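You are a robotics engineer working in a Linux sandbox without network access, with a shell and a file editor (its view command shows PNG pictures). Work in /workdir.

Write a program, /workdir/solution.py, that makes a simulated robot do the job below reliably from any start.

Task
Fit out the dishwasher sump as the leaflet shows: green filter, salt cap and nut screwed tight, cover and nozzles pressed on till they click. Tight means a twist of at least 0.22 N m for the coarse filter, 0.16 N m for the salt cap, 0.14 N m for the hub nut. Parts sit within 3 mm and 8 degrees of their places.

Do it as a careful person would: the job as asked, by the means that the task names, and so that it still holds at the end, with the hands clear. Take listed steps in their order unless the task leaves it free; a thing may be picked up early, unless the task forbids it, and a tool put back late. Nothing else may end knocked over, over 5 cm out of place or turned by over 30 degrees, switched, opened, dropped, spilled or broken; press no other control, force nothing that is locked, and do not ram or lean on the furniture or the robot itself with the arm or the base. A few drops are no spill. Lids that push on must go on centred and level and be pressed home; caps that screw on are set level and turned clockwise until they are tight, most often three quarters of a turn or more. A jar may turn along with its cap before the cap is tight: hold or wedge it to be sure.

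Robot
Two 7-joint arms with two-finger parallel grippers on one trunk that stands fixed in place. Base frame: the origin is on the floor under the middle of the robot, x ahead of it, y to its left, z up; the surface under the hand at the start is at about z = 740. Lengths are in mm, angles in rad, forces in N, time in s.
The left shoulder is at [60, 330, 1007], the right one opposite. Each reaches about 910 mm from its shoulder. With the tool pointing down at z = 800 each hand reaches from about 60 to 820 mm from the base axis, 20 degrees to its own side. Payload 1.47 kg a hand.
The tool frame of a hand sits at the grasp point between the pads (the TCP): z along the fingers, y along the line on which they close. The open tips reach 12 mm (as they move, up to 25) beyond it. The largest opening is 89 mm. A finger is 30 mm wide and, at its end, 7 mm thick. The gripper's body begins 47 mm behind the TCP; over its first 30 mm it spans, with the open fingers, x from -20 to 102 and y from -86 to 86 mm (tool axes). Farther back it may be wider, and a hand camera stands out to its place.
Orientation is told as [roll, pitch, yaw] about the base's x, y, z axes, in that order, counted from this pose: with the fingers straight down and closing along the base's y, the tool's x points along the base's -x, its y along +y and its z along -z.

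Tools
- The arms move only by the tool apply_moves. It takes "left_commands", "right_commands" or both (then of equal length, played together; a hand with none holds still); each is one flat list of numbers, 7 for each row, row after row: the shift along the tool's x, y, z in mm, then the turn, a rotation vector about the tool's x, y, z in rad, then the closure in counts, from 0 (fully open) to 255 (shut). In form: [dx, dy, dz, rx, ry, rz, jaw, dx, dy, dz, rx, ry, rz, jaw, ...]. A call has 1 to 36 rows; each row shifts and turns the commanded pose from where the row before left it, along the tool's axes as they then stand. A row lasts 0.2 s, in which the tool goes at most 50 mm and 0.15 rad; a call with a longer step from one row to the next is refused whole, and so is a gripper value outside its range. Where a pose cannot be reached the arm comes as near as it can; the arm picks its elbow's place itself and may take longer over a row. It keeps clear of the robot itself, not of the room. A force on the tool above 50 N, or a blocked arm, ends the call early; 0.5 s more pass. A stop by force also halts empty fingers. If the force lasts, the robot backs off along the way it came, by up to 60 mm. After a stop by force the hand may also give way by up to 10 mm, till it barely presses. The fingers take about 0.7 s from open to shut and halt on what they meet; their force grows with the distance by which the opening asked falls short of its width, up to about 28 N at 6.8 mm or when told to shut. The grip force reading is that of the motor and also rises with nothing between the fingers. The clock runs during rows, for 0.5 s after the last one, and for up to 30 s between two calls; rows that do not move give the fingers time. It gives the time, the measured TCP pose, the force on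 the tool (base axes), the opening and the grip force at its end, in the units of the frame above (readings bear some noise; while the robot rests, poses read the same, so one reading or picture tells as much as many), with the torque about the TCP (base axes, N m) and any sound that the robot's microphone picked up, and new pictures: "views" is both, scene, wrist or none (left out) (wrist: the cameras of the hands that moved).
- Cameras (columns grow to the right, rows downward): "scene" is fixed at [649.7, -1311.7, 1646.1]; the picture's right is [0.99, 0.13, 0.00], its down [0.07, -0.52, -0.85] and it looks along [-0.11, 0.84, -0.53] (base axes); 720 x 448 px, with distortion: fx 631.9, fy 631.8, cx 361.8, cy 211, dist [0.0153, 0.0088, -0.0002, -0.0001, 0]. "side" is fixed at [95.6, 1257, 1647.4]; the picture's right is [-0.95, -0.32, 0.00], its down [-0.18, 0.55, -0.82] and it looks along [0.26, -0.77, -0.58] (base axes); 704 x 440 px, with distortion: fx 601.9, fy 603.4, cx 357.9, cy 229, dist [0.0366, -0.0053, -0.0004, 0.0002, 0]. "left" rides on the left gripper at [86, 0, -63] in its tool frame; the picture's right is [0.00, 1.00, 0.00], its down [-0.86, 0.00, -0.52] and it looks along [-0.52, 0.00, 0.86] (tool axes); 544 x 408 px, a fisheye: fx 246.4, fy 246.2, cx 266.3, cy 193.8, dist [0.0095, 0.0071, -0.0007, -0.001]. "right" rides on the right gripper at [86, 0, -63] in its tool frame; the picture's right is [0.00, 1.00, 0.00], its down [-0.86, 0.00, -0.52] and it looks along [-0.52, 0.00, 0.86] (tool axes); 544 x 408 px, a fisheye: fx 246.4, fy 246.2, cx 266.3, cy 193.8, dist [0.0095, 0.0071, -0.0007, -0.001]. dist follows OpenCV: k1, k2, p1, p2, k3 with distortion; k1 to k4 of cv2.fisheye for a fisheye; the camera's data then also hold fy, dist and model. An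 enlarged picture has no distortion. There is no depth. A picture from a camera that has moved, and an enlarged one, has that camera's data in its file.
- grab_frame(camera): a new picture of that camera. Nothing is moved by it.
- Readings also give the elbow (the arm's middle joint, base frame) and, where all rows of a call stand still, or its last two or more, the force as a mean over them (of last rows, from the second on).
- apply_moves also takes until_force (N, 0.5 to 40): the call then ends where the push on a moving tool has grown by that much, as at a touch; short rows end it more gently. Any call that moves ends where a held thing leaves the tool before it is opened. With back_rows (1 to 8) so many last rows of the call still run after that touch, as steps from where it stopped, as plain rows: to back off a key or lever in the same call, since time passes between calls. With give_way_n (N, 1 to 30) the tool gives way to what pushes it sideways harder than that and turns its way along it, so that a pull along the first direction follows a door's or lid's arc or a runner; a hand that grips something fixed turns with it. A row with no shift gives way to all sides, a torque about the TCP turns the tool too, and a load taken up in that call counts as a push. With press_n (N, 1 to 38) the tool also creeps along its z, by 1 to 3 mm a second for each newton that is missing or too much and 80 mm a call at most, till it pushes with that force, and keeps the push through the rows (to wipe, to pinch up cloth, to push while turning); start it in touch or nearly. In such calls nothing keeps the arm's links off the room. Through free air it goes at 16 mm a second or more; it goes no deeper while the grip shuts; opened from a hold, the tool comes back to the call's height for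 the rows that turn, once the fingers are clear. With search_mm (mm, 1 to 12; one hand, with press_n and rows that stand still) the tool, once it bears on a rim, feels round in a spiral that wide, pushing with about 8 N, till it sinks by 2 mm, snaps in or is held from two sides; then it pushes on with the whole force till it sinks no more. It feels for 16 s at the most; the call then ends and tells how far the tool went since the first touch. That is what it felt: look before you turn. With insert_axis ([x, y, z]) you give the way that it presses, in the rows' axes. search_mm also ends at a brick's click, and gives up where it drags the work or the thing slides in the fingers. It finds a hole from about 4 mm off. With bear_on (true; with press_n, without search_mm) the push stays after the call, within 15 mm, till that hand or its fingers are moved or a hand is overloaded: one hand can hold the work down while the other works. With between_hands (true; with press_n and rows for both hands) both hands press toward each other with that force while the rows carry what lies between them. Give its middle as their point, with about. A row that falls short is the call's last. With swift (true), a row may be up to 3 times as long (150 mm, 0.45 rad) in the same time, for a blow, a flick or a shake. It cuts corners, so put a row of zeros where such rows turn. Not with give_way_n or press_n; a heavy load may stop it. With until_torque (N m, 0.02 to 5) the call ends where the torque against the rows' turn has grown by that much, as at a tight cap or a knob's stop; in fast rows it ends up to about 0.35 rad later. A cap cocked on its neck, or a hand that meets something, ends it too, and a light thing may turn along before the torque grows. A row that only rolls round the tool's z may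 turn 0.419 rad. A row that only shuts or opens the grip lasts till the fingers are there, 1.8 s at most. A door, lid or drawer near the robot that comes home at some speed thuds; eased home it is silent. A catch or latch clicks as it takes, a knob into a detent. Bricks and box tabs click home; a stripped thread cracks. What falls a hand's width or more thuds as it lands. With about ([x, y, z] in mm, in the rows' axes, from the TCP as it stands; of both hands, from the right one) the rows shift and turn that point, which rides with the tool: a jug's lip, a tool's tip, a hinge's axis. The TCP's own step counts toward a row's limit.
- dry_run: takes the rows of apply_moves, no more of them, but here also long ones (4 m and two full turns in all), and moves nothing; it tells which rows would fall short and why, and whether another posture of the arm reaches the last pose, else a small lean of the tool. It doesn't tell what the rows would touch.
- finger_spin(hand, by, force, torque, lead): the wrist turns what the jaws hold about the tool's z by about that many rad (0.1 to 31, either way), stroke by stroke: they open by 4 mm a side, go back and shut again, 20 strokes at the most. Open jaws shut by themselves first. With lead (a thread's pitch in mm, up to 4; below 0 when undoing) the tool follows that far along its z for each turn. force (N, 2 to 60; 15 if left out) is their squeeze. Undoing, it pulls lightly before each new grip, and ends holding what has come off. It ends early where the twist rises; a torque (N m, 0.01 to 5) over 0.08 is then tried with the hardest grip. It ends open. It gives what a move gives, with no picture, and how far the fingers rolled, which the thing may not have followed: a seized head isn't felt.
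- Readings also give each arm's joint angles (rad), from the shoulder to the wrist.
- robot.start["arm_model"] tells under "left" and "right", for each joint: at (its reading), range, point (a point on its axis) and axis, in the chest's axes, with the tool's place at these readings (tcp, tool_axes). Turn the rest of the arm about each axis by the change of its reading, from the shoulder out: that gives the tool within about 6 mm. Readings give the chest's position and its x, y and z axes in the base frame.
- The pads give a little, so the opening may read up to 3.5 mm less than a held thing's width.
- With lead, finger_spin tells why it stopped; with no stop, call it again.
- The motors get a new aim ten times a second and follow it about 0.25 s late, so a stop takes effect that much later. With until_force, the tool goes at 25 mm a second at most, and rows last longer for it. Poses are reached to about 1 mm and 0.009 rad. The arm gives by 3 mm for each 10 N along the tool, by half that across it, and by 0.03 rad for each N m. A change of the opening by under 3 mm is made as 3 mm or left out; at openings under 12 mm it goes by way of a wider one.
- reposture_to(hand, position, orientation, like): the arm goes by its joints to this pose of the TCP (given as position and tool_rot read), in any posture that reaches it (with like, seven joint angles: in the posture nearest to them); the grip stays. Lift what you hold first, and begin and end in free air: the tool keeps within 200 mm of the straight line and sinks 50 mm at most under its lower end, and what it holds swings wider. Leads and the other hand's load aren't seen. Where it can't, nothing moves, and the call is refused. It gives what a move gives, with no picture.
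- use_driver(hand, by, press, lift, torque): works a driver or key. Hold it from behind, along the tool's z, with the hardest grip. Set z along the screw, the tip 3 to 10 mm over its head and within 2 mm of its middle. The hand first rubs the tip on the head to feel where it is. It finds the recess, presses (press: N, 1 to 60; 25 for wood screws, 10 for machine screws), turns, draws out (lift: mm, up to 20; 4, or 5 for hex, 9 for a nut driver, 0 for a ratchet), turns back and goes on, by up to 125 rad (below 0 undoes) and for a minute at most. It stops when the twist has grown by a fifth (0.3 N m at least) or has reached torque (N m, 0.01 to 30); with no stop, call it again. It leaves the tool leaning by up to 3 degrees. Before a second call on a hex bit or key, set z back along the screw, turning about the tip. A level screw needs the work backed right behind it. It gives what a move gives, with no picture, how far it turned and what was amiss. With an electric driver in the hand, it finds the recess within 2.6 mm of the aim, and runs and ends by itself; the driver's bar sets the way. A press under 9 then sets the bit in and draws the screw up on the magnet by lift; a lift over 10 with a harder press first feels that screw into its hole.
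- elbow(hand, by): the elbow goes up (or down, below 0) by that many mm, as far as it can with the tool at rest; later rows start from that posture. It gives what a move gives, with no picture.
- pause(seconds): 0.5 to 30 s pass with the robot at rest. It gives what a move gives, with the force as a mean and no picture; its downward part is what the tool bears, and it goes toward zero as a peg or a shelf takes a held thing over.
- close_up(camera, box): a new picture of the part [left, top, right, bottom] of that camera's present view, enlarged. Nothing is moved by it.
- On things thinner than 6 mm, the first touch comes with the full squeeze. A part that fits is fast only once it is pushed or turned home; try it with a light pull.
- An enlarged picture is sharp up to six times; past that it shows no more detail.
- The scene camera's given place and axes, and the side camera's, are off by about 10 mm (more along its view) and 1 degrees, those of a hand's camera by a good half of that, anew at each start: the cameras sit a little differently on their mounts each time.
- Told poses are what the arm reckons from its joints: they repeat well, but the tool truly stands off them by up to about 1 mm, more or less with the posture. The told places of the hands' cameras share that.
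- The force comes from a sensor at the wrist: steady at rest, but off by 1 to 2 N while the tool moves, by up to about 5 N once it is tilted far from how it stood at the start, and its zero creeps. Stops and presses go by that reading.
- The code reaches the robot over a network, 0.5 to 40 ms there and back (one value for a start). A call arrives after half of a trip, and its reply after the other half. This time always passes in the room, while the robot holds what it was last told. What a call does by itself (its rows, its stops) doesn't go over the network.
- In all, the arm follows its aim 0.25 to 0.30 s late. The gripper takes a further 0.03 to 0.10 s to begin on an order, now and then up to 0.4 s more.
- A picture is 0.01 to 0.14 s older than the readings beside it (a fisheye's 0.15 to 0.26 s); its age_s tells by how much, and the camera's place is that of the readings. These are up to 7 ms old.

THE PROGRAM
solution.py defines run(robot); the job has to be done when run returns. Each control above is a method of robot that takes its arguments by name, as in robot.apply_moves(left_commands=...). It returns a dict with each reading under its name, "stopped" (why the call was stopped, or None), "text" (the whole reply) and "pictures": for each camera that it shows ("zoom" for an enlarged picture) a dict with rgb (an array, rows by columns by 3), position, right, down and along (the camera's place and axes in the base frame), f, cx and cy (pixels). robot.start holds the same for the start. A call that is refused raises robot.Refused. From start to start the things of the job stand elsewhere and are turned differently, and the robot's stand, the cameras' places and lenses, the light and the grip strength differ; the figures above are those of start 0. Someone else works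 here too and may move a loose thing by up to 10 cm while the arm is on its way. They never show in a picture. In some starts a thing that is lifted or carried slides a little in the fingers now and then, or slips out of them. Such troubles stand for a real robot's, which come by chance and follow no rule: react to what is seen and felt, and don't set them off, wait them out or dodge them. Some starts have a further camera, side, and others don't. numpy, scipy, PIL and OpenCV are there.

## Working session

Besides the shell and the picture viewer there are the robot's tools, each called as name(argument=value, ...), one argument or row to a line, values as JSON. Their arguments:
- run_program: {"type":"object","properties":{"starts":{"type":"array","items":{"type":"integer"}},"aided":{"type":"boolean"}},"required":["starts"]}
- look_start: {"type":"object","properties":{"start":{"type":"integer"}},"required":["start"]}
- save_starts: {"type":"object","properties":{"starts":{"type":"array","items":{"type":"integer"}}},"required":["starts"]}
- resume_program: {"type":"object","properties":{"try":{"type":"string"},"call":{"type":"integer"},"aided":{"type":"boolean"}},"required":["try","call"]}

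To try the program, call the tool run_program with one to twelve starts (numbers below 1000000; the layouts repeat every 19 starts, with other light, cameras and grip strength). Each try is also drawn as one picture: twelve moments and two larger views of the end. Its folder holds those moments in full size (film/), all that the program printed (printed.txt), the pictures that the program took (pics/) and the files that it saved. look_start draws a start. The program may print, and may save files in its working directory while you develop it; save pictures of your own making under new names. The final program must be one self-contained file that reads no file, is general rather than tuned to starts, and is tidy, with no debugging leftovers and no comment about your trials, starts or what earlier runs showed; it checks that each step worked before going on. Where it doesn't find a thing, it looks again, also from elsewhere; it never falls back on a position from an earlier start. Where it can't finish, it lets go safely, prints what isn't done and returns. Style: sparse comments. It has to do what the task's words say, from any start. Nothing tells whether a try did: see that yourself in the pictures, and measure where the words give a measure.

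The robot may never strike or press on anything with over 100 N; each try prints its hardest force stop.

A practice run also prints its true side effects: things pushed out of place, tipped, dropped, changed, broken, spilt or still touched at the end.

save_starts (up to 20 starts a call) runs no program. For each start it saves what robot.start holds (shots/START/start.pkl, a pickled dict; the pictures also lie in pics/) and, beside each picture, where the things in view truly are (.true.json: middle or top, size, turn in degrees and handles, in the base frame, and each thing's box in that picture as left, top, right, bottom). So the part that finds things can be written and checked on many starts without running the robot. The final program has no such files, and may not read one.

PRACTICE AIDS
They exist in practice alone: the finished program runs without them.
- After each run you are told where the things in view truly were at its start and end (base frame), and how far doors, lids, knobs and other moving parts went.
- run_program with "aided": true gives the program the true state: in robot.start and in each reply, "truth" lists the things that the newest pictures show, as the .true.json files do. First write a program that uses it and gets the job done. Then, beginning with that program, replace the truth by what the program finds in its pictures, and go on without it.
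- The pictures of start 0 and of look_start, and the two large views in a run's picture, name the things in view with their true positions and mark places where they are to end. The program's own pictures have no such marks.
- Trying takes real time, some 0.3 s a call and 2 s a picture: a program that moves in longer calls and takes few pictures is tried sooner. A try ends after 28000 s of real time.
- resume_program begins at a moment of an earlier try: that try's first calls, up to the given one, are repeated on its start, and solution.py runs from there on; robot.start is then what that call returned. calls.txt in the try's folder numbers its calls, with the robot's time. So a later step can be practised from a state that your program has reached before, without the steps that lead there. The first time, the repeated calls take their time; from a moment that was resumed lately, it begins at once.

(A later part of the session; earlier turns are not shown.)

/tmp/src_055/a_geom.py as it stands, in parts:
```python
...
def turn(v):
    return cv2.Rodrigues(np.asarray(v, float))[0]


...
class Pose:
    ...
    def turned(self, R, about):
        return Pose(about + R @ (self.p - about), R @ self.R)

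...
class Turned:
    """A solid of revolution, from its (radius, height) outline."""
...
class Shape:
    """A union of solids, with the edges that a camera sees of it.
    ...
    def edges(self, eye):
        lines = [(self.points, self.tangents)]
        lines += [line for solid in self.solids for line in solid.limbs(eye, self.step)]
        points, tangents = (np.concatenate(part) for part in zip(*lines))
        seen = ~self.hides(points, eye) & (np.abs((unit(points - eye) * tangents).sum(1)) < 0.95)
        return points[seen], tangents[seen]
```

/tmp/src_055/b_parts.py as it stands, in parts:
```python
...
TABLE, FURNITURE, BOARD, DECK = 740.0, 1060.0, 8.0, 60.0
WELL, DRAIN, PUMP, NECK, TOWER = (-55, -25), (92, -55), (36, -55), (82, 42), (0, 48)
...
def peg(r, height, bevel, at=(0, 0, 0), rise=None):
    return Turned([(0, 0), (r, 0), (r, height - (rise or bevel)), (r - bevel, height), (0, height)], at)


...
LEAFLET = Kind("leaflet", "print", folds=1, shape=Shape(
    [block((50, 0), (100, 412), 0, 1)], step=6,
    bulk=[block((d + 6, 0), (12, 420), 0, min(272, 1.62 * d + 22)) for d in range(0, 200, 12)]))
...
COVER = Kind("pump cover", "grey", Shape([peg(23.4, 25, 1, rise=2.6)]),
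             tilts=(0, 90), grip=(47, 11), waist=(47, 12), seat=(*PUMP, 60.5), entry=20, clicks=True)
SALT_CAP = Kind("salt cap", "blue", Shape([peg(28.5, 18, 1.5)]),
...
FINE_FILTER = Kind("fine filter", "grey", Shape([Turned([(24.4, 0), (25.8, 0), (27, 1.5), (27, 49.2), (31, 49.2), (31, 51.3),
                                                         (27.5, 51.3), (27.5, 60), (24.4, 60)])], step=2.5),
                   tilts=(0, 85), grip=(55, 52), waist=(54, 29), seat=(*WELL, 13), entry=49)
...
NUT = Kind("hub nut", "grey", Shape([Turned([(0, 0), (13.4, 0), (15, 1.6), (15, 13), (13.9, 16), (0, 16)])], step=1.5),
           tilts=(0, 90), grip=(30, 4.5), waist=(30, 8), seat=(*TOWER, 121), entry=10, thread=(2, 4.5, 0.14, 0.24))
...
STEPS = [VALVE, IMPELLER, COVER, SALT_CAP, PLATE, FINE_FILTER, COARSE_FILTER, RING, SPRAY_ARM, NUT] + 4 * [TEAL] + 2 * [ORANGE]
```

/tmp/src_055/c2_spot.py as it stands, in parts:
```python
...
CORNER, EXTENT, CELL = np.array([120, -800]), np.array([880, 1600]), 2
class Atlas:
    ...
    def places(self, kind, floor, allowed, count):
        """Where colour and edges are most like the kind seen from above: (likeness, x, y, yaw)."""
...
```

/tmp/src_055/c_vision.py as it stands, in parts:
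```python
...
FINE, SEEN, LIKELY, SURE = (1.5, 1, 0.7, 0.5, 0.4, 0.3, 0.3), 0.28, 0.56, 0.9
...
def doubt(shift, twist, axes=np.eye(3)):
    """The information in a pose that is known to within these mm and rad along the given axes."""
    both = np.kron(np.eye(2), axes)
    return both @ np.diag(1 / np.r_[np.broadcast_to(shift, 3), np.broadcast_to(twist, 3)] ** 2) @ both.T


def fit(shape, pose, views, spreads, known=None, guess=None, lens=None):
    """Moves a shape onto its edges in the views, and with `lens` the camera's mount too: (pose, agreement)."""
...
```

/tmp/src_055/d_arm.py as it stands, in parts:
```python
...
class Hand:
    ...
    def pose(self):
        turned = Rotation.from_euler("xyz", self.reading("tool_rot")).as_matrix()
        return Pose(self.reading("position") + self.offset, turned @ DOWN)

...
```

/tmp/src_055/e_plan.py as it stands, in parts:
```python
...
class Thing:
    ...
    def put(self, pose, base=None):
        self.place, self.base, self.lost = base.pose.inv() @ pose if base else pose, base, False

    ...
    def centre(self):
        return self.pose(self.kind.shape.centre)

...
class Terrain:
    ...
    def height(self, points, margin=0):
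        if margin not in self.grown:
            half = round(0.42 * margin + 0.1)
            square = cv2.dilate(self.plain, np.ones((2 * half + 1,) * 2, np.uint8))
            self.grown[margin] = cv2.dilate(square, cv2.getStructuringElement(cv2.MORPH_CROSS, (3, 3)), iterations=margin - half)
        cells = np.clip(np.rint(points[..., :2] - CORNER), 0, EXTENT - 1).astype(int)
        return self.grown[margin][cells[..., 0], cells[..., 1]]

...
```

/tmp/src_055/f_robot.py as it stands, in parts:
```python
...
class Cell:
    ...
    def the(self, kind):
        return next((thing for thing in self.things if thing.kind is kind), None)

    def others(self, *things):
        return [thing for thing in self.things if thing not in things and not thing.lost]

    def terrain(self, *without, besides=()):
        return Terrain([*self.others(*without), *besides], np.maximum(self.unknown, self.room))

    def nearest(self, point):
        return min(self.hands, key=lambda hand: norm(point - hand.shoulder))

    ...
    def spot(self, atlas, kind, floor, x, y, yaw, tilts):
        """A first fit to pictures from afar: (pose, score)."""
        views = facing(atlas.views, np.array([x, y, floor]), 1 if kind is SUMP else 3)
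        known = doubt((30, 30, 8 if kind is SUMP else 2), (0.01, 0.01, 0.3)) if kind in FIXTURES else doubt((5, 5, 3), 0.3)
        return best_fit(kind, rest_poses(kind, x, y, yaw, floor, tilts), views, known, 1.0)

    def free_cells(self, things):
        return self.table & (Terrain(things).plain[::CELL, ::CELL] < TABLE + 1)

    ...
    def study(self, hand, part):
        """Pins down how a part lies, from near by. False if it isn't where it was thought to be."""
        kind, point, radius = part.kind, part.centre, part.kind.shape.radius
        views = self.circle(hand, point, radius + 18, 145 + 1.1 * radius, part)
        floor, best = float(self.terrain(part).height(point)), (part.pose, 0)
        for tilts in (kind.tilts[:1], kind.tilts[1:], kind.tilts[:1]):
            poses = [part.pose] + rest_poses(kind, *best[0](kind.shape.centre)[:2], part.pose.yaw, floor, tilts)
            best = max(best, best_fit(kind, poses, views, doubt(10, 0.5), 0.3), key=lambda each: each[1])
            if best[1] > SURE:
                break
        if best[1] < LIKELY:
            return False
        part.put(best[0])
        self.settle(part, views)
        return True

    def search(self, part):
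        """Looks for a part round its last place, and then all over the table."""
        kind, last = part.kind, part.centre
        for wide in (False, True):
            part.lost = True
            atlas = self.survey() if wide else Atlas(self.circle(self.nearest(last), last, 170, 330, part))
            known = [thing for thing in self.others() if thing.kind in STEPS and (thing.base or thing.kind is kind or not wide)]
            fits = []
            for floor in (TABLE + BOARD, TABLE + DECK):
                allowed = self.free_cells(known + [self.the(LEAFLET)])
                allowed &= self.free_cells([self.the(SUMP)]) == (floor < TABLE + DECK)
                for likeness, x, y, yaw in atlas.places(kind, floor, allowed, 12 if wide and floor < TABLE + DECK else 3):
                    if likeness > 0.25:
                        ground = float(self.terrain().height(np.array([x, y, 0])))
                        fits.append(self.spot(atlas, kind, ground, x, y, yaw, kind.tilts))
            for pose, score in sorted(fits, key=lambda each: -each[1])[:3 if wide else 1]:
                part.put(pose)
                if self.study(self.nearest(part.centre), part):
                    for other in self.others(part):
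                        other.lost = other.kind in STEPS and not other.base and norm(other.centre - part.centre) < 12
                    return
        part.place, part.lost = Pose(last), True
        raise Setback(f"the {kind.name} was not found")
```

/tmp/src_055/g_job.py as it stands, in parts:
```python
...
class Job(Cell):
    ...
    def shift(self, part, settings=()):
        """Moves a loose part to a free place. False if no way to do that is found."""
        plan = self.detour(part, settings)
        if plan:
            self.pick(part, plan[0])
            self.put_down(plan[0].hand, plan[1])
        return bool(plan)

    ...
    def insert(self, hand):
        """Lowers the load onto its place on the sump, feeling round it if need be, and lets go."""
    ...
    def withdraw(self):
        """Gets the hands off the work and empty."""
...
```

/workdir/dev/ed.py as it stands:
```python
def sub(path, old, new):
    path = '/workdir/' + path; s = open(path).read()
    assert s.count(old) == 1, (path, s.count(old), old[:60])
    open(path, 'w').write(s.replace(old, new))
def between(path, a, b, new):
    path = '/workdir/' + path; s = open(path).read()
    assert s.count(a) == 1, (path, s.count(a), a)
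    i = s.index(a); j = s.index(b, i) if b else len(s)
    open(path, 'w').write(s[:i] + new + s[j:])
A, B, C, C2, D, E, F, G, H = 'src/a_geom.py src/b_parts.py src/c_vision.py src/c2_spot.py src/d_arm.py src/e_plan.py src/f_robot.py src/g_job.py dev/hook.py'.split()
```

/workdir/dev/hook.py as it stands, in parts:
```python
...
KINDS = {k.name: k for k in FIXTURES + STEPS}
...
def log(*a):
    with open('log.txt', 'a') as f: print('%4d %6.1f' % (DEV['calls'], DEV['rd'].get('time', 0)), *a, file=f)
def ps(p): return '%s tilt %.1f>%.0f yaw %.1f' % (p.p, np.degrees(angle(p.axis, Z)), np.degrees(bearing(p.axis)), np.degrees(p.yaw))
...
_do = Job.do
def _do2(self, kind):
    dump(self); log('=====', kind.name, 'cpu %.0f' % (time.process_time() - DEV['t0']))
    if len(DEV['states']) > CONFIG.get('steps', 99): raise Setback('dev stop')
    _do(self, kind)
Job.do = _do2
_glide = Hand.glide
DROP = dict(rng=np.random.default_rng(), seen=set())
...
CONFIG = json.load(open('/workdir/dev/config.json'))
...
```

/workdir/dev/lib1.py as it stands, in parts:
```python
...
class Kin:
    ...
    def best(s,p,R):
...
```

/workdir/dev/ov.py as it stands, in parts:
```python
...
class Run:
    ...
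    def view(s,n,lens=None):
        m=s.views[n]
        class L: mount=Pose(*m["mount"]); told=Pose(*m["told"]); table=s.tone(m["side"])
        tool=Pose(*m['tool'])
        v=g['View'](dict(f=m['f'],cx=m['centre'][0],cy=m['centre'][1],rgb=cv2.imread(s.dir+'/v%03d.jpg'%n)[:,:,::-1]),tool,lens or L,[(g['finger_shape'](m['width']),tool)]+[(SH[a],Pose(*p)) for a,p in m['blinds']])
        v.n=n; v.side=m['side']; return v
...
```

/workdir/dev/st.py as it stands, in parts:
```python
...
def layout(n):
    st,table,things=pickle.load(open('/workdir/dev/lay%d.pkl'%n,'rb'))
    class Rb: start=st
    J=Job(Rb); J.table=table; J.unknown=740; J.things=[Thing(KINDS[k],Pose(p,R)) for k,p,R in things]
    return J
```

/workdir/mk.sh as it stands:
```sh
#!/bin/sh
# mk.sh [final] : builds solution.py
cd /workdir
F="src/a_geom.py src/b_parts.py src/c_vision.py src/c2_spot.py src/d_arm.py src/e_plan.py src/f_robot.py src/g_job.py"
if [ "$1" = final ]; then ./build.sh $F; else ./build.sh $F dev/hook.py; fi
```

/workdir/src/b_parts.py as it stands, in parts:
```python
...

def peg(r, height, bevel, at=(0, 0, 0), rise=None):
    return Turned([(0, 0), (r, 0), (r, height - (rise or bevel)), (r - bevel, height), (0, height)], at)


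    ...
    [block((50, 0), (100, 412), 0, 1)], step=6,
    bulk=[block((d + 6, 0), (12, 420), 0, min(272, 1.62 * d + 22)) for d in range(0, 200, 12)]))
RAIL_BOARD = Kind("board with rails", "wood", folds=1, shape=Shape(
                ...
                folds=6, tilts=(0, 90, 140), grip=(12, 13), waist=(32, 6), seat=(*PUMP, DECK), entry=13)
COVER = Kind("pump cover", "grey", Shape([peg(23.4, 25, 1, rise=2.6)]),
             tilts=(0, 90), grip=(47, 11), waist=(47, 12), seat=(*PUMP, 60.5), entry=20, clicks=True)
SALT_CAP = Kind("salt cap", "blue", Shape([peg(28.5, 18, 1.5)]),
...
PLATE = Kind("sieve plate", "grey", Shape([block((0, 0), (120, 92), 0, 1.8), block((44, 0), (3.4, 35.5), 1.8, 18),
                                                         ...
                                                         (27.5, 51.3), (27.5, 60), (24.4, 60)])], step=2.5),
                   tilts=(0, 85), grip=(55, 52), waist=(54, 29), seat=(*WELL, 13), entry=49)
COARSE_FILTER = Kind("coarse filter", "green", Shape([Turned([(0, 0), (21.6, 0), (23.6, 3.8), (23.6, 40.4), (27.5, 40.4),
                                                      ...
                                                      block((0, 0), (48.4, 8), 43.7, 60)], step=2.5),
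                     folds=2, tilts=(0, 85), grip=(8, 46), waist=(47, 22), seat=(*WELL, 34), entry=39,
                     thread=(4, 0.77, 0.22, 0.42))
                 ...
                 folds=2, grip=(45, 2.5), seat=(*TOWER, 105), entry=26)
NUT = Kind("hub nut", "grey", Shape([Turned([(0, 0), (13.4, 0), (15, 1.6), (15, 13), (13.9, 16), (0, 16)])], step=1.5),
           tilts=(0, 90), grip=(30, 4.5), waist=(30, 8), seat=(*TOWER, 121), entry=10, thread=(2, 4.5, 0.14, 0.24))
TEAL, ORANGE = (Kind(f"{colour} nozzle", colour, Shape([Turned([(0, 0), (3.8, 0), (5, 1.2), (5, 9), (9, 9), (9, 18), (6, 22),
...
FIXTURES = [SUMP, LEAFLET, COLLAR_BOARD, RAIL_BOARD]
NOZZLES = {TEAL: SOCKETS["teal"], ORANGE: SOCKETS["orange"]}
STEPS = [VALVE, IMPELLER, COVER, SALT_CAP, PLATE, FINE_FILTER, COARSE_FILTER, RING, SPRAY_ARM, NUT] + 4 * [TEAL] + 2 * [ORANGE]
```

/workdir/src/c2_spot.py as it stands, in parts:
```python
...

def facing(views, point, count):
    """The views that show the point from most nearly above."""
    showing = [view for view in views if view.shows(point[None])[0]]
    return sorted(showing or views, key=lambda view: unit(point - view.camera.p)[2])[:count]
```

```bash
cd /workdir && cat > /tmp/e1.py <<'E'
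import sys; sys.path.insert(0,'/workdir/dev')
from ed import *
sub(B,'''def peg(r, height, bevel, at=(0, 0, 0), rise=None):
    return Turned([(0, 0), (r, 0), (r, height - (rise or bevel)), (r - bevel, height), (0, height)], at)
''','''def peg(r, height, bevel, at=(0, 0, 0)):
    return Turned([(0, 0), (r, 0), (r, height - bevel), (r - bevel, height), (0, height)], at)


def cap(bore, depth, outside):
    return Turned([(0, depth), (bore, depth), (bore, 0), *outside, (0, outside[-1][1])])
''')
sub(B,'''Shape([peg(23.4, 25, 1, rise=2.6)]),
             tilts=(0, 90), grip''','''Shape([cap(20.3, 22, [(23.4, 0), (23.4, 22.4), (22.4, 25)])]),
             tilts=(0, 90, 180), grip''')
sub(B,'''Shape([peg(28.5, 18, 1.5)]),
                tilts=(0, 90), grip=(57, 6), waist=(57, 9), seat=(*NECK, DECK), entry=15, thread=(4, 1.5, 0.16, 0.25))''',
'''Shape([cap(24.2, 15, [(28.5, 0), (28.5, 16.5), (27, 18)])]),
                tilts=(0, 90, 180), grip=(57, 6), waist=(57, 9), seat=(*NECK, DECK), entry=15, thread=(4, 1.5, 0.16, 0.25))''')
sub(B,'''Shape([Turned([(0, 0), (13.4, 0), (15, 1.6), (15, 13), (13.9, 16), (0, 16)])], step=1.5),
           tilts=(0, 90), grip''','''Shape([cap(9.3, 13, [(13.4, 0), (15, 1.6), (15, 13), (13.9, 16)])], step=1.5),
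           tilts=(0, 90, 180), grip''')
sub(B,"tilts=(0, 85), grip=(55, 52)","tilts=(0, 85, 180), grip=(55, 52)")
sub(B,"folds=2, tilts=(0, 85), grip=(8, 46)","folds=2, tilts=(0, 85, 145), grip=(8, 46)")
sub(B,"(12, 420)","(12, 470)")
sub(B,'''NOZZLES = {''','''HOLLOW = [COVER, SALT_CAP, FINE_FILTER, NUT]
NOZZLES = {''')
sub(C2,'''def facing(''','''def right_way_round(shape, pose, views):
    """The pose as it is, or else end for end if that explains more of the edges in the views."""
    fits = [fit(shape, each, views, (3, 2) + FINE, doubt(5, 0.2))
            for each in (pose, pose.turned(turn(np.pi * pose.R[:, 0]), pose(shape.centre)))]
    own, other = ((agreement - SEEN) * sum(len(view.edges(shape, each)[0]) for view in views) for each, agreement in fits)
    return fits[1][0] if other > max(1.1 * own, 0) else pose


def facing(''')
sub(F,"        part.put(best[0])\n","        part.put(right_way_round(kind.shape, best[0], views) if kind in HOLLOW else best[0])\n")
between(F,"            known = [thing for thing in self.others() if thing.kind in STEPS and (thing.base","            for pose, score in sorted(fits",
'''            loose = [thing for thing in self.others() if thing.kind in STEPS and not thing.base]
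            free = self.free_cells([self.the(LEAFLET)] + [thing for thing in loose if thing.kind is kind or not wide])
            ground, fits = self.terrain(*loose), []
            for floor in {BOARD, DECK, max(DECK, kind.seat[2])}:
                allowed = free & (np.abs(ground.plain[::CELL, ::CELL] - TABLE - floor) < 10)
                for likeness, x, y, yaw in atlas.places(kind, TABLE + floor, allowed, 12 if wide and floor == BOARD else 3):
                    if likeness > 0.25:
                        fits.append(self.spot(atlas, kind, float(ground.height(np.array([x, y, 0]))), x, y, yaw, kind.tilts))
''')
E
python3 /tmp/e1.py && sed -n '/def search/,$p' src/f_robot.py
cat > /tmp/twin.py <<'E'
import sys; sys.path.insert(0,'/workdir/dev')
from st import *
for d in sorted(glob.glob('/workdir/runs/05[037]_start*')+glob.glob('/workdir/runs/048_start*')):
    r=Run(d.split('/')[-1]); out=[]
    last={}
    for k,f in enumerate(r.fits):
        if f['by']=='study' and KINDS[f['name']] in HOLLOW:
            key=tuple(f['views'])
            if key not in last or f['score']>last[key]['score']: last[key]=f
    for key,f in last.items():
        if f['score']<LIKELY: continue
        vs=[r.view(n) for n in key]; sh=KINDS[f['name']].shape; pose=Pose(*f['pose'])
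        fits=[fit(sh,e,vs,(3,2)+FINE,doubt(5,0.2)) for e in (pose,pose.turned(turn(np.pi*pose.R[:,0]),pose(sh.centre)))]
        own,other=((a-SEEN)*sum(len(v.edges(sh,e)[0]) for v in vs) for e,a in fits)
        out.append('%s %d/%d%s'%(f['name'].split()[1][:3],own,other,'!!' if other>max(1.1*own,0) else ''))
    print(d[-8:],' | '.join(out),flush=True)
E
./py /tmp/twin.py
```

```text
    def search(self, part):
        """Looks for a part round its last place, and then all over the table."""
        kind, last = part.kind, part.centre
        for wide in (False, True):
            part.lost = True
            atlas = self.survey() if wide else Atlas(self.circle(self.nearest(last), last, 170, 330, part))
            loose = [thing for thing in self.others() if thing.kind in STEPS and not thing.base]
            free = self.free_cells([self.the(LEAFLET)] + [thing for thing in loose if thing.kind is kind or not wide])
            ground, fits = self.terrain(*loose), []
            for floor in {BOARD, DECK, max(DECK, kind.seat[2])}:
                allowed = free & (np.abs(ground.plain[::CELL, ::CELL] - TABLE - floor) < 10)
                for likeness, x, y, yaw in atlas.places(kind, TABLE + floor, allowed, 12 if wide and floor == BOARD else 3):
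                    if likeness > 0.25:
                        fits.append(self.spot(atlas, kind, float(ground.height(np.array([x, y, 0]))), x, y, yaw, kind.tilts))
            for pose, score in sorted(fits, key=lambda each: -each[1])[:3 if wide else 1]:
                part.put(pose)
                if self.study(self.nearest(part.centre), part):
                    for other in self.others(part):
                        other.lost = other.kind in STEPS and not other.base and norm(other.centre - part.centre) < 12
                    return
        part.place, part.lost = Pose(last), True
        raise Setback(f"the {kind.name} was not found")
_start64 cov 160/86 | cap 218/103 | fil 181/86 | nut 100/52 | nut 142/83 | nut 142/61 | nut 100/54 | nut 134/63 | nut 128/75 | nut 137/64
_start70 cov 179/99 | cap 268/133 | fil 279/129 | nut 169/82
_start78 cov 146/86 | cap 266/142 | fil 240/96 | nut 141/69
_start79 nut 166/86 | cov 168/114 | cap 230/117 | fil 225/140 | nut 183/96
_start80 cov 191/118 | cap 257/144 | fil 217/115 | fil 191/89 | nut 172/88
_start81 cov 175/100 | cap 232/126 | fil 241/83 | nut 137/71
_start82 cov 187/105 | cap 167/80 | fil 244/59 | nut 176/82
_start93 cov 179/112 | cap 216/96 | fil 291/119 | nut 151/80
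start108 cov 178/84 | cap 271/128 | fil 224/93 | nut 148/61
start109 cov 164/101 | cap 259/112 | fil 196/110 | nut 146/69
start110 cov 180/116 | cap 263/148 | cap 263/145 | fil 216/128
start111 cov 183/113 | cap 254/113 | fil 208/85 | nut 157/72
start112 cov 187/101 | cap 253/115 | fil 258/73 | nut 151/70 | nut 159/70
start113 cov 176/95 | cap 259/110 | fil 259/141 | nut 172/95
start116 cov 179/108 | cap 274/142 | fil 224/85 | nut 148/74
start117 nut 163/80 | cov 165/108 | cap 238/120 | fil 233/165 | nut 163/74
start118 cov 203/117 | cap 240/118 | fil 195/63 | fil 223/73 | nut 163/75
start119 cov 170/102 | cap 224/118 | fil 207/91 | nut 177/64
start120 cov 184/123 | cap 239/141 | fil 245/71 | nut 161/76
start121 nut 158/62 | cov 176/114 | cap 252/136 | fil 212/50 | nut 183/92
start122 cov 175/107 | cap 255/117 | fil 212/80 | nut 158/69
start123 cov 172/111 | cap 228/111 | fil 211/139 | nut 165/78
start124 cov 190/98 | cap 230/128 | fil 201/165 | nut 157/99
start125 cov 172/98 | cap 213/103 | fil 184/59 | nut 173/72
start142 cov 181/113 | cap 262/142 | fil 253/132 | nut 101/49 | nut -5/-24 | nut -27/-65
start143 cov 169/93 | cap 229/121 | fil 179/80 | nut 167/83
start144 cov 168/110 | cap 251/124 | fil 242/91 | nut 172/73
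start145 nut 123/71 | cov 185/133 | cov 147/91 | cap 267/142 | fil 188/62 | nut 147/78
start146 cov 187/88 | cap 257/119 | fil 205/99 | fil 84/76 | fil 97/166!! | fil 108/128!! | fil 104/200!! | fil 111/168!! | fil 128/90 | fil 107/195!!
start147 cov 169/111 | cov 48/62!! | cov 25/45!! | cov 14/64!! | cov 15/62!! | cov 13/66!! | cov 50/52 | cov 30/59!!
start148 cov 167/96 | cap 193/82 | fil 211/138 | nut 138/61
start149 cov 184/112 | cap 274/132 | cap 167/212!! | cap 149/218!! | cap 142/219!! | cap 163/232!! | cap 169/226!! | cap 182/233!! | cap 164/227!!
```

```bash
cd /workdir && cat > /tmp/e2.py <<'E'
import sys; sys.path.insert(0,'/workdir/dev')
from ed import *
sub(F,'''                if self.study(self.nearest(part.centre), part):
                    for other''','''                if score > SEEN and self.study(self.nearest(part.centre), part):
                    for other''')
sub(H,"    _do(self, kind)\n",'''    if kind.name in CONFIG.get('upend', {}):
        part = min((t for t in self.things if t.kind is kind and not t.base), key=lambda t: t.lost); saved = kind.tilts
        goal = CONFIG['upend'][kind.name]; goal = goal[DROP['rng'].integers(len(goal))]
        for tilt in [np.degrees(saved[1])] + [goal] * (goal > 100):
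            try:
                if not self.study(self.nearest(part.centre), part): self.search(part)
                kind.tilts = np.radians([tilt]); ok = self.shift(part); log('  UPEND', kind.name, tilt, ok, ps(part.pose))
            except Setback as e: log('  UPEND failed', e); kind.tilts = saved; self.withdraw()
            kind.tilts = saved
        print('UPENDED', kind.name, round(np.degrees(part.tilt))); part.place = Pose([*part.centre[:2], TABLE]); part.lost = True
    _do(self, kind)
''')
E
python3 /tmp/e2.py && ./mk.sh && echo '{"steps":10,"upend":{"pump cover":[180],"salt cap":[180],"fine filter":[180],"hub nut":[180],"coarse filter":[85,145],"impeller":[90,140]}}' > dev/config.json
```

```text
2104 solution.py
```

run_program(
  starts=[150,151,152,153],
)

```text
start 150: the program ran to its end; ended at 1862 s after 1254 calls; force stops 0; side effects: none; picture: runs/058_start150/film.png
truly, at the start (base frame, mm): dishwasher sump middle [560.0, -29.0, 805.0], turned -91.0 degrees; pump impeller middle [610.0, 479.0, 750.0], turned -154.0 degrees; check valve middle [712.0, -49.0, 754.0], turned -129.0 degrees; sieve plate middle [766.0, 266.0, 754.0], turned -159.0 degrees; fine filter middle [456.0, 178.0, 778.0], turned 121.0 degrees; bearing ring middle [573.0, -359.0, 757.0], turned -88.0 degrees; spare spray arm middle [622.0, -488.0, 756.0], turned 178.0 degrees; pump cover middle [576.0, 159.0, 760.0], turned 95.0 degrees; coarse filter middle [546.0, 246.0, 778.0], turned -88.0 degrees; salt cap middle [593.0, 387.0, 756.0], turned 151.0 degrees; hub nut middle [651.0, -380.0, 756.0], turned -30.0 degrees; orange nozzle middle [684.0, -292.0, 757.0], turned -19.0 degrees; teal nozzle middle [694.0, -122.0, 749.0], turned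 58.0 degrees; teal nozzle middle [414.0, -226.0, 749.0], turned 10.0 degrees; teal nozzle middle [422.0, -91.0, 749.0], turned 76.0 degrees; teal nozzle middle [460.0, -402.0, 757.0], turned -57.0 degrees
truly, at the end (base frame, mm): dishwasher sump middle [559.0, -29.0, 805.0], turned -91.0 degrees; pump impeller middle [515.0, -64.0, 810.0], turned 133.0 degrees; check valve middle [514.0, -120.0, 804.0], turned -116.0 degrees; sieve plate middle [547.0, 27.0, 809.0], turned 88.0 degrees; fine filter middle [547.0, 26.0, 784.0], turned -174.0 degrees; bearing ring middle [619.0, -30.0, 842.0], turned -38.0 degrees; spare spray arm middle [619.0, -30.0, 853.0], turned -91.0 degrees; pump cover middle [516.0, -64.0, 813.0], turned -174.0 degrees; coarse filter middle [548.0, 27.0, 804.0], turned -92.0 degrees; salt cap middle [611.0, -112.0, 809.0], turned -71.0 degrees; hub nut middle [619.0, -30.0, 870.0], turned 124.0 degrees; orange nozzle middle [684.0, -292.0, 757.0], turned -19.0 degrees; teal nozzle middle [620.0, -301.0, 757.0], turned 120.0 degrees; teal nozzle middle [439.0, -560.0, 749.0], turned 0.0 degrees; teal nozzle middle [419.0, -159.0, 749.0], turned -90.0 degrees; teal nozzle middle [460.0, -402.0, 757.0], turned -57.0 degrees
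UPENDED impeller 0
UPENDED pump cover 180
UPENDED salt cap 0
The salt cap is tight at 0.27 N m.
UPENDED fine filter 179
UPENDED coarse filter 77
The coarse filter is tight at 0.49 N m.
UPENDED hub nut 180
The hub nut is tight at 0.29 N m.
Gave up: dev stop. Not done: teal nozzle, teal nozzle, teal nozzle, teal nozzle, orange nozzle, orange nozzle.

start 151: the program ran to its end; ended at 2286 s after 1468 calls; force stops 0; side effects: sump fine on the floor; picture: runs/058_start151/film.png
truly, at the start (base frame, mm): dishwasher sump middle [598.0, -8.0, 805.0], turned 89.0 degrees; pump impeller middle [418.0, 249.0, 758.0], turned -14.0 degrees; check valve middle [348.0, 119.0, 754.0], turned -82.0 degrees; sieve plate middle [620.0, 384.0, 760.0], turned -115.0 degrees; fine filter middle [466.0, 425.0, 775.0], turned -101.0 degrees; bearing ring middle [573.0, -345.0, 757.0], turned -90.0 degrees; spare spray arm middle [563.0, -435.0, 756.0], turned 0.0 degrees; pump cover middle [762.0, 201.0, 752.0], turned 154.0 degrees; coarse filter middle [492.0, 308.0, 778.0], turned 30.0 degrees; salt cap middle [426.0, 11.0, 749.0], turned 146.0 degrees; hub nut middle [522.0, -564.0, 748.0], turned -63.0 degrees; orange nozzle middle [692.0, -160.0, 749.0], turned -1.0 degrees; teal nozzle middle [380.0, -70.0, 749.0], turned -61.0 degrees; teal nozzle middle [499.0, -175.0, 749.0], turned 116.0 degrees; teal nozzle middle [530.0, -509.0, 749.0], turned -145.0 degrees; teal nozzle middle [636.0, -357.0, 757.0], turned -64.0 degrees
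truly, at the end (base frame, mm): dishwasher sump middle [598.0, -8.0, 805.0], turned 89.0 degrees; pump impeller middle [642.0, 28.0, 810.0], turned -115.0 degrees; check valve middle [643.0, 83.0, 804.0], turned -68.0 degrees; sieve plate middle [610.0, -63.0, 809.0], turned -91.0 degrees; fine filter middle [125.0, 322.0, 30.0], turned -140.0 degrees; bearing ring middle [573.0, -345.0, 757.0], turned -90.0 degrees; spare spray arm middle [563.0, -435.0, 756.0], turned 0.0 degrees; pump cover middle [642.0, 27.0, 813.0], turned 13.0 degrees; coarse filter middle [492.0, 308.0, 778.0], turned 30.0 degrees; salt cap middle [546.0, 75.0, 809.0], turned 148.0 degrees; hub nut middle [522.0, -564.0, 748.0], turned -63.0 degrees; orange nozzle middle [692.0, -160.0, 749.0], turned -1.0 degrees; teal nozzle middle [380.0, -70.0, 749.0], turned -61.0 degrees; teal nozzle middle [420.0, 101.0, 749.0], turned 30.0 degrees; teal nozzle middle [530.0, -509.0, 749.0], turned -145.0 degrees; teal nozzle middle [636.0, -357.0, 757.0], turned -66.0 degrees
UPENDED impeller 66
UPENDED pump cover 180
UPENDED salt cap 180
The salt cap is tight at 0.27 N m.
UPENDED fine filter 85
Setback: the fingers did not close on the fine filter.
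Setback: the fine filter was not found.
Setback: the fine filter was not found.
Setback: the fine filter was not found.
Setback: the fine filter was not found.
Setback: the fine filter was not found.
Setback: the fine filter was not found.
Setback: the fine filter was not found.
Gave up: the fine filter was not found. Not done: fine filter, coarse filter, bearing ring, spray arm, hub nut, teal nozzle, teal nozzle, teal nozzle, teal nozzle, orange nozzle, orange nozzle.

start 152: the program ran to its end; ended at 2256 s after 1523 calls; force stops 0; side effects: none; picture: runs/058_start152/film.png
truly, at the start (base frame, mm): dishwasher sump middle [515.0, 110.0, 805.0], turned -90.0 degrees; pump impeller middle [676.0, 384.0, 758.0], turned 147.0 degrees; check valve middle [649.0, 221.0, 754.0], turned 51.0 degrees; sieve plate middle [626.0, 493.0, 764.0], turned -82.0 degrees; fine filter middle [507.0, 549.0, 778.0], turned -13.0 degrees; bearing ring middle [524.0, -235.0, 757.0], turned -94.0 degrees; spare spray arm middle [539.0, -348.0, 756.0], turned 16.0 degrees; pump cover middle [529.0, 288.0, 757.0], turned 19.0 degrees; coarse filter middle [498.0, 429.0, 778.0], turned -89.0 degrees; salt cap middle [351.0, 430.0, 756.0], turned 144.0 degrees; hub nut middle [650.0, -142.0, 756.0], turned -112.0 degrees; orange nozzle middle [352.0, -95.0, 749.0], turned 29.0 degrees; teal nozzle middle [444.0, -59.0, 749.0], turned 103.0 degrees; teal nozzle middle [526.0, -45.0, 749.0], turned -3.0 degrees; teal nozzle middle [498.0, -159.0, 757.0], turned -150.0 degrees; teal nozzle middle [378.0, -37.0, 749.0], turned 153.0 degrees
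truly, at the end (base frame, mm): dishwasher sump middle [516.0, 110.0, 805.0], turned -90.0 degrees; pump impeller middle [473.0, 74.0, 810.0], turned 83.0 degrees; check valve middle [473.0, 18.0, 804.0], turned 27.0 degrees; sieve plate middle [503.0, 165.0, 809.0], turned -90.0 degrees; fine filter middle [502.0, 165.0, 784.0], turned -171.0 degrees; bearing ring middle [575.0, 111.0, 842.0], turned -62.0 degrees; spare spray arm middle [575.0, 111.0, 853.0], turned 90.0 degrees; pump cover middle [473.0, 74.0, 813.0], turned 103.0 degrees; coarse filter middle [502.0, 165.0, 804.0], turned 89.0 degrees; salt cap middle [570.0, 29.0, 809.0], turned 172.0 degrees; hub nut middle [576.0, 111.0, 870.0], turned -109.0 degrees; orange nozzle middle [352.0, -95.0, 749.0], turned 29.0 degrees; teal nozzle middle [580.0, -180.0, 757.0], turned 61.0 degrees; teal nozzle middle [421.0, -300.0, 757.0], turned -120.0 degrees; teal nozzle middle [494.0, -159.0, 757.0], turned -167.0 degrees; teal nozzle middle [381.0, -4.0, 749.0], turned -90.0 degrees
UPENDED impeller 0
UPENDED pump cover 180
UPENDED salt cap 0
Setback: the fingers met something beside the salt cap.
The salt cap is tight at 0.28 N m.
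UPENDED fine filter 85
Setback: the fine filter slipped in the fingers.
UPENDED coarse filter 145
Setback: the coarse filter is no longer where it was.
Setback: the coarse filter is no longer where it was.
The coarse filter is tight at 0.43 N m.
UPENDED hub nut 180
The hub nut is tight at 0.34 N m.
Gave up: dev stop. Not done: teal nozzle, teal nozzle, teal nozzle, teal nozzle, orange nozzle, orange nozzle.

start 153: the program ran to its end; ended at 2150 s after 1424 calls; force stops 0; side effects: none; picture: runs/058_start153/film.png
truly, at the start (base frame, mm): dishwasher sump middle [488.0, 20.0, 805.0], turned -91.0 degrees; pump impeller middle [498.0, 473.0, 750.0], turned 22.0 degrees; check valve middle [316.0, 219.0, 754.0], turned -4.0 degrees; sieve plate middle [716.0, 309.0, 754.0], turned 23.0 degrees; fine filter middle [394.0, 247.0, 778.0], turned 5.0 degrees; bearing ring middle [510.0, -305.0, 757.0], turned -90.0 degrees; spare spray arm middle [529.0, -436.0, 756.0], turned 169.0 degrees; pump cover middle [589.0, 206.0, 760.0], turned 10.0 degrees; coarse filter middle [494.0, 294.0, 778.0], turned -87.0 degrees; salt cap middle [388.0, 395.0, 757.0], turned 161.0 degrees; hub nut middle [312.0, -202.0, 748.0], turned -100.0 degrees; orange nozzle middle [312.0, -133.0, 749.0], turned -83.0 degrees; teal nozzle middle [433.0, -150.0, 749.0], turned 131.0 degrees; teal nozzle middle [650.0, -90.0, 749.0], turned -58.0 degrees; teal nozzle middle [596.0, -200.0, 757.0], turned -145.0 degrees; teal nozzle middle [453.0, -190.0, 757.0], turned -99.0 degrees
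truly, at the end (base frame, mm): dishwasher sump middle [488.0, 20.0, 805.0], turned -91.0 degrees; pump impeller middle [444.0, -15.0, 810.0], turned -56.0 degrees; check valve middle [443.0, -71.0, 804.0], turned -33.0 degrees; sieve plate middle [476.0, 75.0, 809.0], turned -91.0 degrees; fine filter middle [476.0, 76.0, 784.0], turned 68.0 degrees; bearing ring middle [549.0, 19.0, 842.0], turned -55.0 degrees; spare spray arm middle [548.0, 19.0, 853.0], turned -91.0 degrees; pump cover middle [444.0, -15.0, 813.0], turned -24.0 degrees; coarse filter middle [476.0, 75.0, 804.0], turned -93.0 degrees; salt cap middle [540.0, -63.0, 809.0], turned -45.0 degrees; hub nut middle [548.0, 19.0, 870.0], turned -46.0 degrees; orange nozzle middle [312.0, -133.0, 749.0], turned -83.0 degrees; teal nozzle middle [360.0, 59.0, 749.0], turned -107.0 degrees; teal nozzle middle [360.0, -140.0, 749.0], turned 90.0 degrees; teal nozzle middle [560.0, -239.0, 757.0], turned 120.0 degrees; teal nozzle middle [360.0, 123.0, 749.0], turned 90.0 degrees
UPENDED impeller 66
UPENDED pump cover 179
UPENDED salt cap 0
The salt cap is tight at 0.30 N m.
UPENDED fine filter 179
UPENDED coarse filter 145
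Setback: the coarse filter is no longer where it was.
Setback: the coarse filter is no longer where it was.
The coarse filter is tight at 0.61 N m.
UPENDED hub nut 180
The hub nut is tight at 0.46 N m.
Gave up: dev stop. Not done: teal nozzle, teal nozzle, teal nozzle, teal nozzle, orange nozzle, orange nozzle.
```

```bash
cd /workdir && for s in 150 151 152 153; do echo "# $s"; grep "UPEND" runs/058_start$s/log.txt | cut -c1-120; done; awk '/===== fine filter/{f=1} f' runs/058_start151/log.txt | grep -v "fit#.* spot\|settings" | cut -c1-200 | head -75
```

```text
# 150
 278  428.8   UPEND impeller 90.0 True [644.3  471.71 754.27] tilt 66.0>120 yaw 23.8
 300  462.9   UPEND impeller 140 False [647.26 470.   740.55] tilt 0.2>172 yaw 14.9
 375  557.6   UPEND pump cover 90.0 True [480.27 447.65 761.65] tilt 65.5>90 yaw -36.0
 411  625.6   UPEND pump cover 180 True [479.64 459.87 764.17] tilt 179.5>138 yaw 60.1
 544  823.8   UPEND salt cap 90.0 True [475.79 467.76 766.41] tilt 66.2>-60 yaw 43.3
 554  834.5   UPEND salt cap 180 False [469.83 472.15 741.05] tilt 0.3>-123 yaw -1.2
 715 1057.4   UPEND fine filter 85.0 True [460.74 430.19 764.73] tilt 76.6>91 yaw -179.3
 739 1098.4   UPEND fine filter 180 True [461.05 459.94 802.99] tilt 179.1>-180 yaw 3.5
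 828 1194.8   UPEND coarse filter 85.0 True [520.69 210.4  769.72] tilt 76.8>90 yaw -90.9
1067 1494.4   UPEND hub nut 90.0 True [ 640.02 -412.67  761.16] tilt 65.3>-90 yaw 57.1
1102 1556.8   UPEND hub nut 180 True [ 640.74 -419.87  766.41] tilt 179.8>71 yaw -60.5
# 151
 224  353.0   UPEND impeller 90.0 True [544.76 471.86 754.77] tilt 66.2>120 yaw -4.9
 302  454.2   UPEND pump cover 90.0 True [540.17 468.35 761.71] tilt 72.6>90 yaw 170.4
 337  519.0   UPEND pump cover 180 True [539.87 479.94 764.73] tilt 179.5>137 yaw -0.0
 473  712.0   UPEND salt cap 90.0 True [543.95 473.24 766.07] tilt 65.9>120 yaw 23.4
 509  771.7   UPEND salt cap 180 True [540.32 479.85 758.29] tilt 179.7>-158 yaw 0.2
 720 1077.8   UPEND fine filter 85.0 True [474.19 453.83 764.81] tilt 76.1>119 yaw -9.2
 736 1101.7   UPEND failed the fingers did not close on the fine filter
# 152
 254  386.1   UPEND impeller 90.0 True [424.31 490.64 761.96] tilt 65.8>120 yaw 23.9
 279  419.2   UPEND impeller 140 False [428.87 483.1  748.33] tilt 0.2>93 yaw 14.9
 367  522.5   UPEND pump cover 90.0 True [425.73 490.1  769.33] tilt 65.7>120 yaw 117.8
 403  588.0   UPEND pump cover 180 True [420.07 499.73 772.75] tilt 179.7>-139 yaw 0.2
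 573  788.3   UPEND failed no free way was found for the left hand
 586  806.5   UPEND salt cap 180 False [420.04 480.42 748.83] tilt 0.2>-166 yaw 10.7
 761 1034.0   UPEND fine filter 85.0 True [454.53 473.95 773.95] tilt 76.1>120 yaw 16.7
 776 1054.9   UPEND failed the fine filter is no longer where it was
 968 1368.8   UPEND coarse filter 85.0 True [460.02 389.29 769.7 ] tilt 76.7>90 yaw -89.4
 992 1412.4   UPEND coarse filter 145 True [469.87 404.74 811.4 ] tilt 145.4>122 yaw 120.8
1328 1912.4   UPEND hub nut 90.0 True [ 600.61 -272.62  761.47] tilt 65.7>-90 yaw -35.5
1363 1967.2   UPEND hub nut 180 True [ 580.24 -299.57  767.04] tilt 179.8>109 yaw -90.1
# 153
 284  432.2   UPEND impeller 90.0 True [504.97 511.79 755.63] tilt 66.0>120 yaw 16.8
 379  540.6   UPEND pump cover 90.0 True [585.75 509.76 761.28] tilt 65.8>120 yaw 23.5
 414  610.7   UPEND pump cover 180 True [540.36 520.86 764.94] tilt 179.4>-114 yaw -60.2
 546  805.2   UPEND salt cap 90.0 True [419.84 528.6  766.37] tilt 65.9>-90 yaw 22.2
 567  831.4   UPEND salt cap 180 False [421.13 550.88 740.94] tilt 0.2>177 yaw 4.1
 719 1032.7   UPEND fine filter 85.0 True [446.2  503.96 764.45] tilt 75.3>149 yaw 55.6
 743 1071.3   UPEND fine filter 180 True [419.83 520.77 800.58] tilt 179.3>-132 yaw -119.7
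 873 1271.5   UPEND coarse filter 85.0 True [480.58 270.14 769.95] tilt 76.4>90 yaw -89.8
 898 1311.7   UPEND coarse filter 145 True [479.38 281.55 811.58] tilt 145.3>90 yaw 93.0
1230 1811.4   UPEND hub nut 90.0 True [435.35 252.95 761.9 ] tilt 65.5>60 yaw 60.6
1264 1863.3   UPEND hub nut 180 True [460.35 280.67 766.55] tilt 179.7>-76 yaw 119.8
 693 1039.0 ===== fine filter cpu 217
 693 1039.0 > study left fine filter
 694 1041.3       . l repos 0  [535.2 218.9 898.9] F [-0.8 -0.1  0.4] Tz -0.02 w 88.7 
 695 1043.4       . l repos 0  [450.9 449.2 863.7] F [-0.3  0.1  0.3] Tz -0.03 w 88.7 
 698 1048.0       . l repos 0  [489.6 441.3 863.4] F [-0.6  0.4  0.2] Tz -0.03 w 88.7 
 700 1049.1     fit#147 study fine filter v [119, 120] score 0.84 [465.23 418.38 745.77] tilt 13.2>86 yaw 90.5 moved [ 0.1  -1.05  4.45] [ 0.14  0.86 -0.21]
 700 1049.1     fit#148 study fine filter v [119, 120] score 0.84 [465.23 418.38 745.77] tilt 13.2>86 yaw 90.5 moved [ 0.1  -1.05  4.45] [ 0.14  0.86 -0.21]
 700 1049.1     fit#149 study fine filter v [119, 120] score 0.84 [465.23 418.38 745.77] tilt 13.2>86 yaw 90.5 moved [ 0.1  -1.05  4.45] [ 0.14  0.86 -0.21]
 700 1049.1     fit#150 right_way_round fine filter v [119, 120] score 0.64 [465.97 418.03 745.88] tilt 13.6>89 yaw 90.7 moved [ 0.34 -0.13  0.07] [-0.43 -0.71  0.29]
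 700 1049.1     fit#151 right_way_round fine filter v [119, 120] score 0.42 [465.22 432.99 805.09] tilt 166.1>-90 yaw 91.1 moved [-0.51  0.56  1.  ] [-0.75 -0.7   0.72]
 700 1049.1 < study True cpu 1.8
 700 1049.1 > detour fine filter 
 700 1049.1 < detour <left cost 2.9 [467.5  439.75 818.9 ] tilt 24.6>81 yaw -105.4 w 55+14 q [-0.41  0.25 -0.02  2.19  0.43  1.    0.6 ]> <left cost 3.1 [438.1  517.94 788.94] tilt 64.9>120 yaw 120.0 
 700 1049.1 > pick fine filter <left cost 2.9 [467.5  439.75 818.9 ] tilt 24.6>81 yaw -105.4 w 55+14 q [-0.41  0.25 -0.02  2.19  0.43  1.    0.6 ]>
 701 1053.9       . l apply 1  [489.7 441.4 864.3] F [-0.2  0.4  0.2] Tz -0.02 w 68.8 
 702 1054.9       . l apply 2  [489.  441.4 883.3] F [-0.3 -0.2  0. ] Tz -0.04 w 68.8 
 703 1056.1       . l repos 0  [467.3 444.7 883.1] F [-0.9 -0.1  0.4] Tz 0.03 w 68.8 
 704 1057.0       . l apply 2  [467.1 444.7 858.2] F [-0.9  0.5  0.6] Tz 0.04 w 68.8 
 705 1059.6       . l apply 10 {'until_force': 6} [467.3 440.1 818.5] F [-0.9  0.2  0.1] Tz 0.03 w 68.8 
 707 1060.7     fit#152 pick fine filter v [121] score 0.68 [465.64 417.14 745.77] tilt 13.9>89 yaw 92.2 moved [ 0.05 -0.89 -0.07] [-0.67 -0.28  1.76]
 708 1061.5       . l apply 1  [467.4 438.8 818.6] F [-1.   0.3  0.1] Tz 0.04 w 68.8 
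 709 1063.0       . l apply 1  [467.4 439.  818.9] F [-0.8  0.2  0.1] Tz 0.03 w 55.2 
 710 1064.5       . l apply 5  [467.6 443.2 853.3] F [-0.5 -0.1 -0.3] Tz 0.0 w 55.2 
 710 1064.5 > put_down left <left cost 3.1 [438.1  517.94 788.94] tilt 64.9>120 yaw 120.0 w 55+14 q [-0.93  0.56  0.    2.11  1.02  1.35 -2.7 ]>
 711 1064.5    REFUSED reposture_to it found no way there; nothing moved [-0.42  0.18 -0.02  2.16  0.41  1.08  0.63] [-0.94  0.42  0.    2.15  0.99  1.41 -2.61] [438.1  517.94 843.67]
 712 1065.5       . l apply 2  [468.1 443.1 868.8] F [-0.7  0.3 -0.2] Tz 0.01 w 55.2 
 713 1065.5    REFUSED reposture_to it found no way there; nothing moved [-0.42  0.16 -0.02  2.15  0.4   1.12  0.65] [-0.95  0.36  0.    2.15  0.98  1.45 -2.57] [438.1  517.94 868.67]
 714 1066.5       . l apply 2  [468.2 443.4 893.3] F [-0.7  0.6  0.1] Tz 0.02 w 55.2 
 715 1071.1       . l repos 0  [437.6 518.7 893.9] F [-2.1  1.1  0.6] Tz 0.15 w 55.2 
 716 1072.2       . l apply 3  [438.  518.2 818.8] F [-1.6  1.4  0.6] Tz 0.08 w 55.2 
 717 1075.0       . l apply 11 {'until_force': 4} [438.5 518.2 786.8] F [-2.1  1.7  3.7] Tz 0.04 w 55.2 
 718 1075.7       . l apply 1  [437.8 517.5 786.7] F [-1.2  1.6  1.3] Tz 0.06 w 55.2 
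 719 1076.7       . l apply 1  [437.7 517.5 786.6] F [-1.5  1.5  0.7] Tz 0.07 w 69.1 
 720 1077.8       . l apply 3  [437.9 517.4 817.3] F [-1.7  1.5  0.9] Tz 0.08 w 69.1 
 720 1077.8   UPEND fine filter 85.0 True [474.19 453.83 764.81] tilt 76.1>119 yaw -9.2
 720 1077.8 > study left fine filter
 721 1078.8       . l apply 1  [437.9 517.4 817.4] F [-1.7  1.6  0.9] Tz 0.07 w 88.7 
 722 1080.0       . l apply 2  [438.1 517.5 842.5] F [-1.4  1.5  1. ] Tz 0.04 w 88.7 
 723 1081.3       . l repos 0  [437.8 489.2 854.5] F [-0.5  0.2  0.2] Tz 0.01 w 88.7 
 724 1082.6       . l repos 0  [437.6 461.1 865.1] F [-0.9 -0.1  0.4] Tz -0.03 w 88.7 
 727 1086.4       . l repos 0  [478.4 457.7 865. ] F [-0.8  0.3  0.1] Tz -0.03 w 88.7 
 729 1087.5     fit#153 study fine filter v [122, 123] score 0.71 [472.43 455.03 761.9 ] tilt 77.4>122 yaw -5.0 moved [-3.05  0.61 -3.56] [-0.78 -1.19  2.62]
 729 1087.5     fit#154 study fine filter v [122, 123] score 0.94 [469.17 454.21 766.43] tilt 84.7>119 yaw 108.4 moved [-5.11  1.18 -2.84] [-79.36 138.92  26.92]
 729 1087.5     fit#155 right_way_round fine filter v [122, 123] score 0.56 [469.54 454.29 766.49] tilt 84.8>119 yaw 108.3 moved [ 0.08 -0.07  0.03] [-0.02 -0.08  0.63]
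 729 1087.5     fit#156 right_way_round fine filter v [122, 123] score 0.42 [440.1  506.89 773.86] tilt 96.4>-61 yaw 110.2 moved [-0.11  0.5   1.31] [0.99 0.49 0.55]
 729 1087.5     fit#157 settle fine filter v [122, 123] score 0.56 [469.55 454.3  766.53] tilt 84.8>119 yaw 108.8 moved [ 0.08 -0.07 -0.14] [0.16 0.09 0.65]
 729 1087.5 < study True cpu 1.6
 729 1087.5 > detour fine filter 
 729 1087.5 < detour <left cost 1.9 [456.32 477.76 784.48] tilt 30.1>-61 yaw 119.4 w 54+12 q [-0.18  0.31  0.03  2.24 -0.65  0.9  -0.71]> <left cost 2.1 [460.   495.46 772.56] tilt 65.1>90 yaw 90.0 w 
 729 1087.5 > pick fine filter <left cost 1.9 [456.32 477.76 784.48] tilt 30.1>-61 yaw 119.4 w 54+12 q [-0.18  0.31  0.03  2.24 -0.65  0.9  -0.71]>
 730 1094.3       . l apply 1  [478.2 457.6 865. ] F [-0.6  0.3 -0.1] Tz -0.03 w 66.0 
 731 1095.7       . l repos 0  [456.4 478.  848.9] F [-0.4  0.4 -0.6] Tz -0.05 w 66.0 
 732 1096.7       . l apply 2  [455.4 477.4 823.7] F [-0.3  0.  -0.8] Tz -0.05 w 66.0 
 733 1099.0       . l apply 9 {'until_force': 6} [456.3 478.2 783.7] F [-0.6  0.2 -0.2] Tz -0.06 w 66.0 
 735 1100.1     fit#158 pick fine filter v [124] score 0.52 [469.32 454.41 766.85] tilt 84.8>119 yaw 108.8 moved [-0.21  0.12  0.34] [ 0.01  0.01 -0.05]
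 736 1101.7       . l apply 1  [456.4 478.  784.1] F [-0.4  0.1 -0.4] Tz -0.05 w 60.8 
 736 1101.7   ! SETBACK in pick the fingers did not close on the fine filter
 736 1101.7   UPEND failed the fingers did not close on the fine filter
 736 1101.7 > withdraw 
 737 1103.0       . l apply 4  [456.3 478.  824.4] F [-0.2  0.1 -0.9] Tz -0.05 w 60.8 
 737 1103.0 > search fine filter
 738 1104.0       . l apply 1  [456.3 477.9 824.4] F [-0.3  0.1 -0.6] Tz -0.05 w 88.3 
 739 1105.6       . l repos 0  [538.6 406.2 976.5] F [-0.3  0.3  0. ] Tz -0.04 w 88.3 
 742 1109.1       . l repos 0  [528.4 564.2 975.9] F [-0.2  0.   0.1] Tz -0.02 w 88.3 
 744 1110.2 > study left fine filter
 745 1113.5       . l repos 0  [437.8 566.9 864.8] F [-0.1  0.   0.3] Tz -0.03 w 88.3 
 748 1118.1       . l repos 0  [441.2 527.4 864.9] F [-0.4  0.3  0.1] Tz -0.03 w 88.3 
 750 1119.2     fit#160 study fine filter v [127, 128] score 0.72 [418.24 544.92 800.4 ] tilt 179.1>9 yaw -0.4 moved [-0.26 -0.11 -1.11] [0.25 0.26 0.01]
 750 1119.2     fit#161 study fine filter v [127, 128] score 0.73 [418.75 545.2  800.58] tilt 179.6>-32 yaw -180.0 moved [-0.05 -0.01 -0.93] [   2.26   -0.5  -179.58]
 750 1119.2     fit#162 study fine filter v [127, 128] score 0.72 [418.24 544.92 800.4 ] tilt 179.1>9 yaw -0.4 moved [-0.26 -0.11 -1.11] [0.25 0.26 0.01]
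 750 1119.2     fit#163 right_way_round fine filter v [127, 128] score 0.48 [418.72 545.21 800.56] tilt 179.6>-30 yaw 170.3 moved [-0.01  0.01 -0.02] [ 0.06 -0.06 -9.66]
 750 1119.2     fit#164 right_way_round fine filter v [127, 128] score 0.42 [420.28 545.02 739.63] tilt 1.9>-178 yaw -180.0 moved [ 0.39 -0.11 -0.97] [ 0.27 -1.53  0.01]
 750 1119.2     fit#165 settle fine filter v [127, 128] score 0.48 [418.76 545.13 800.52] tilt 179.8>-26 yaw 180.0 moved [-0.05 -0.02  0.52] [-0.11 -0.22 -0.01]
 750 1119.2 < study True cpu 1.8
 750 1119.2 < search None cpu 3.3
```

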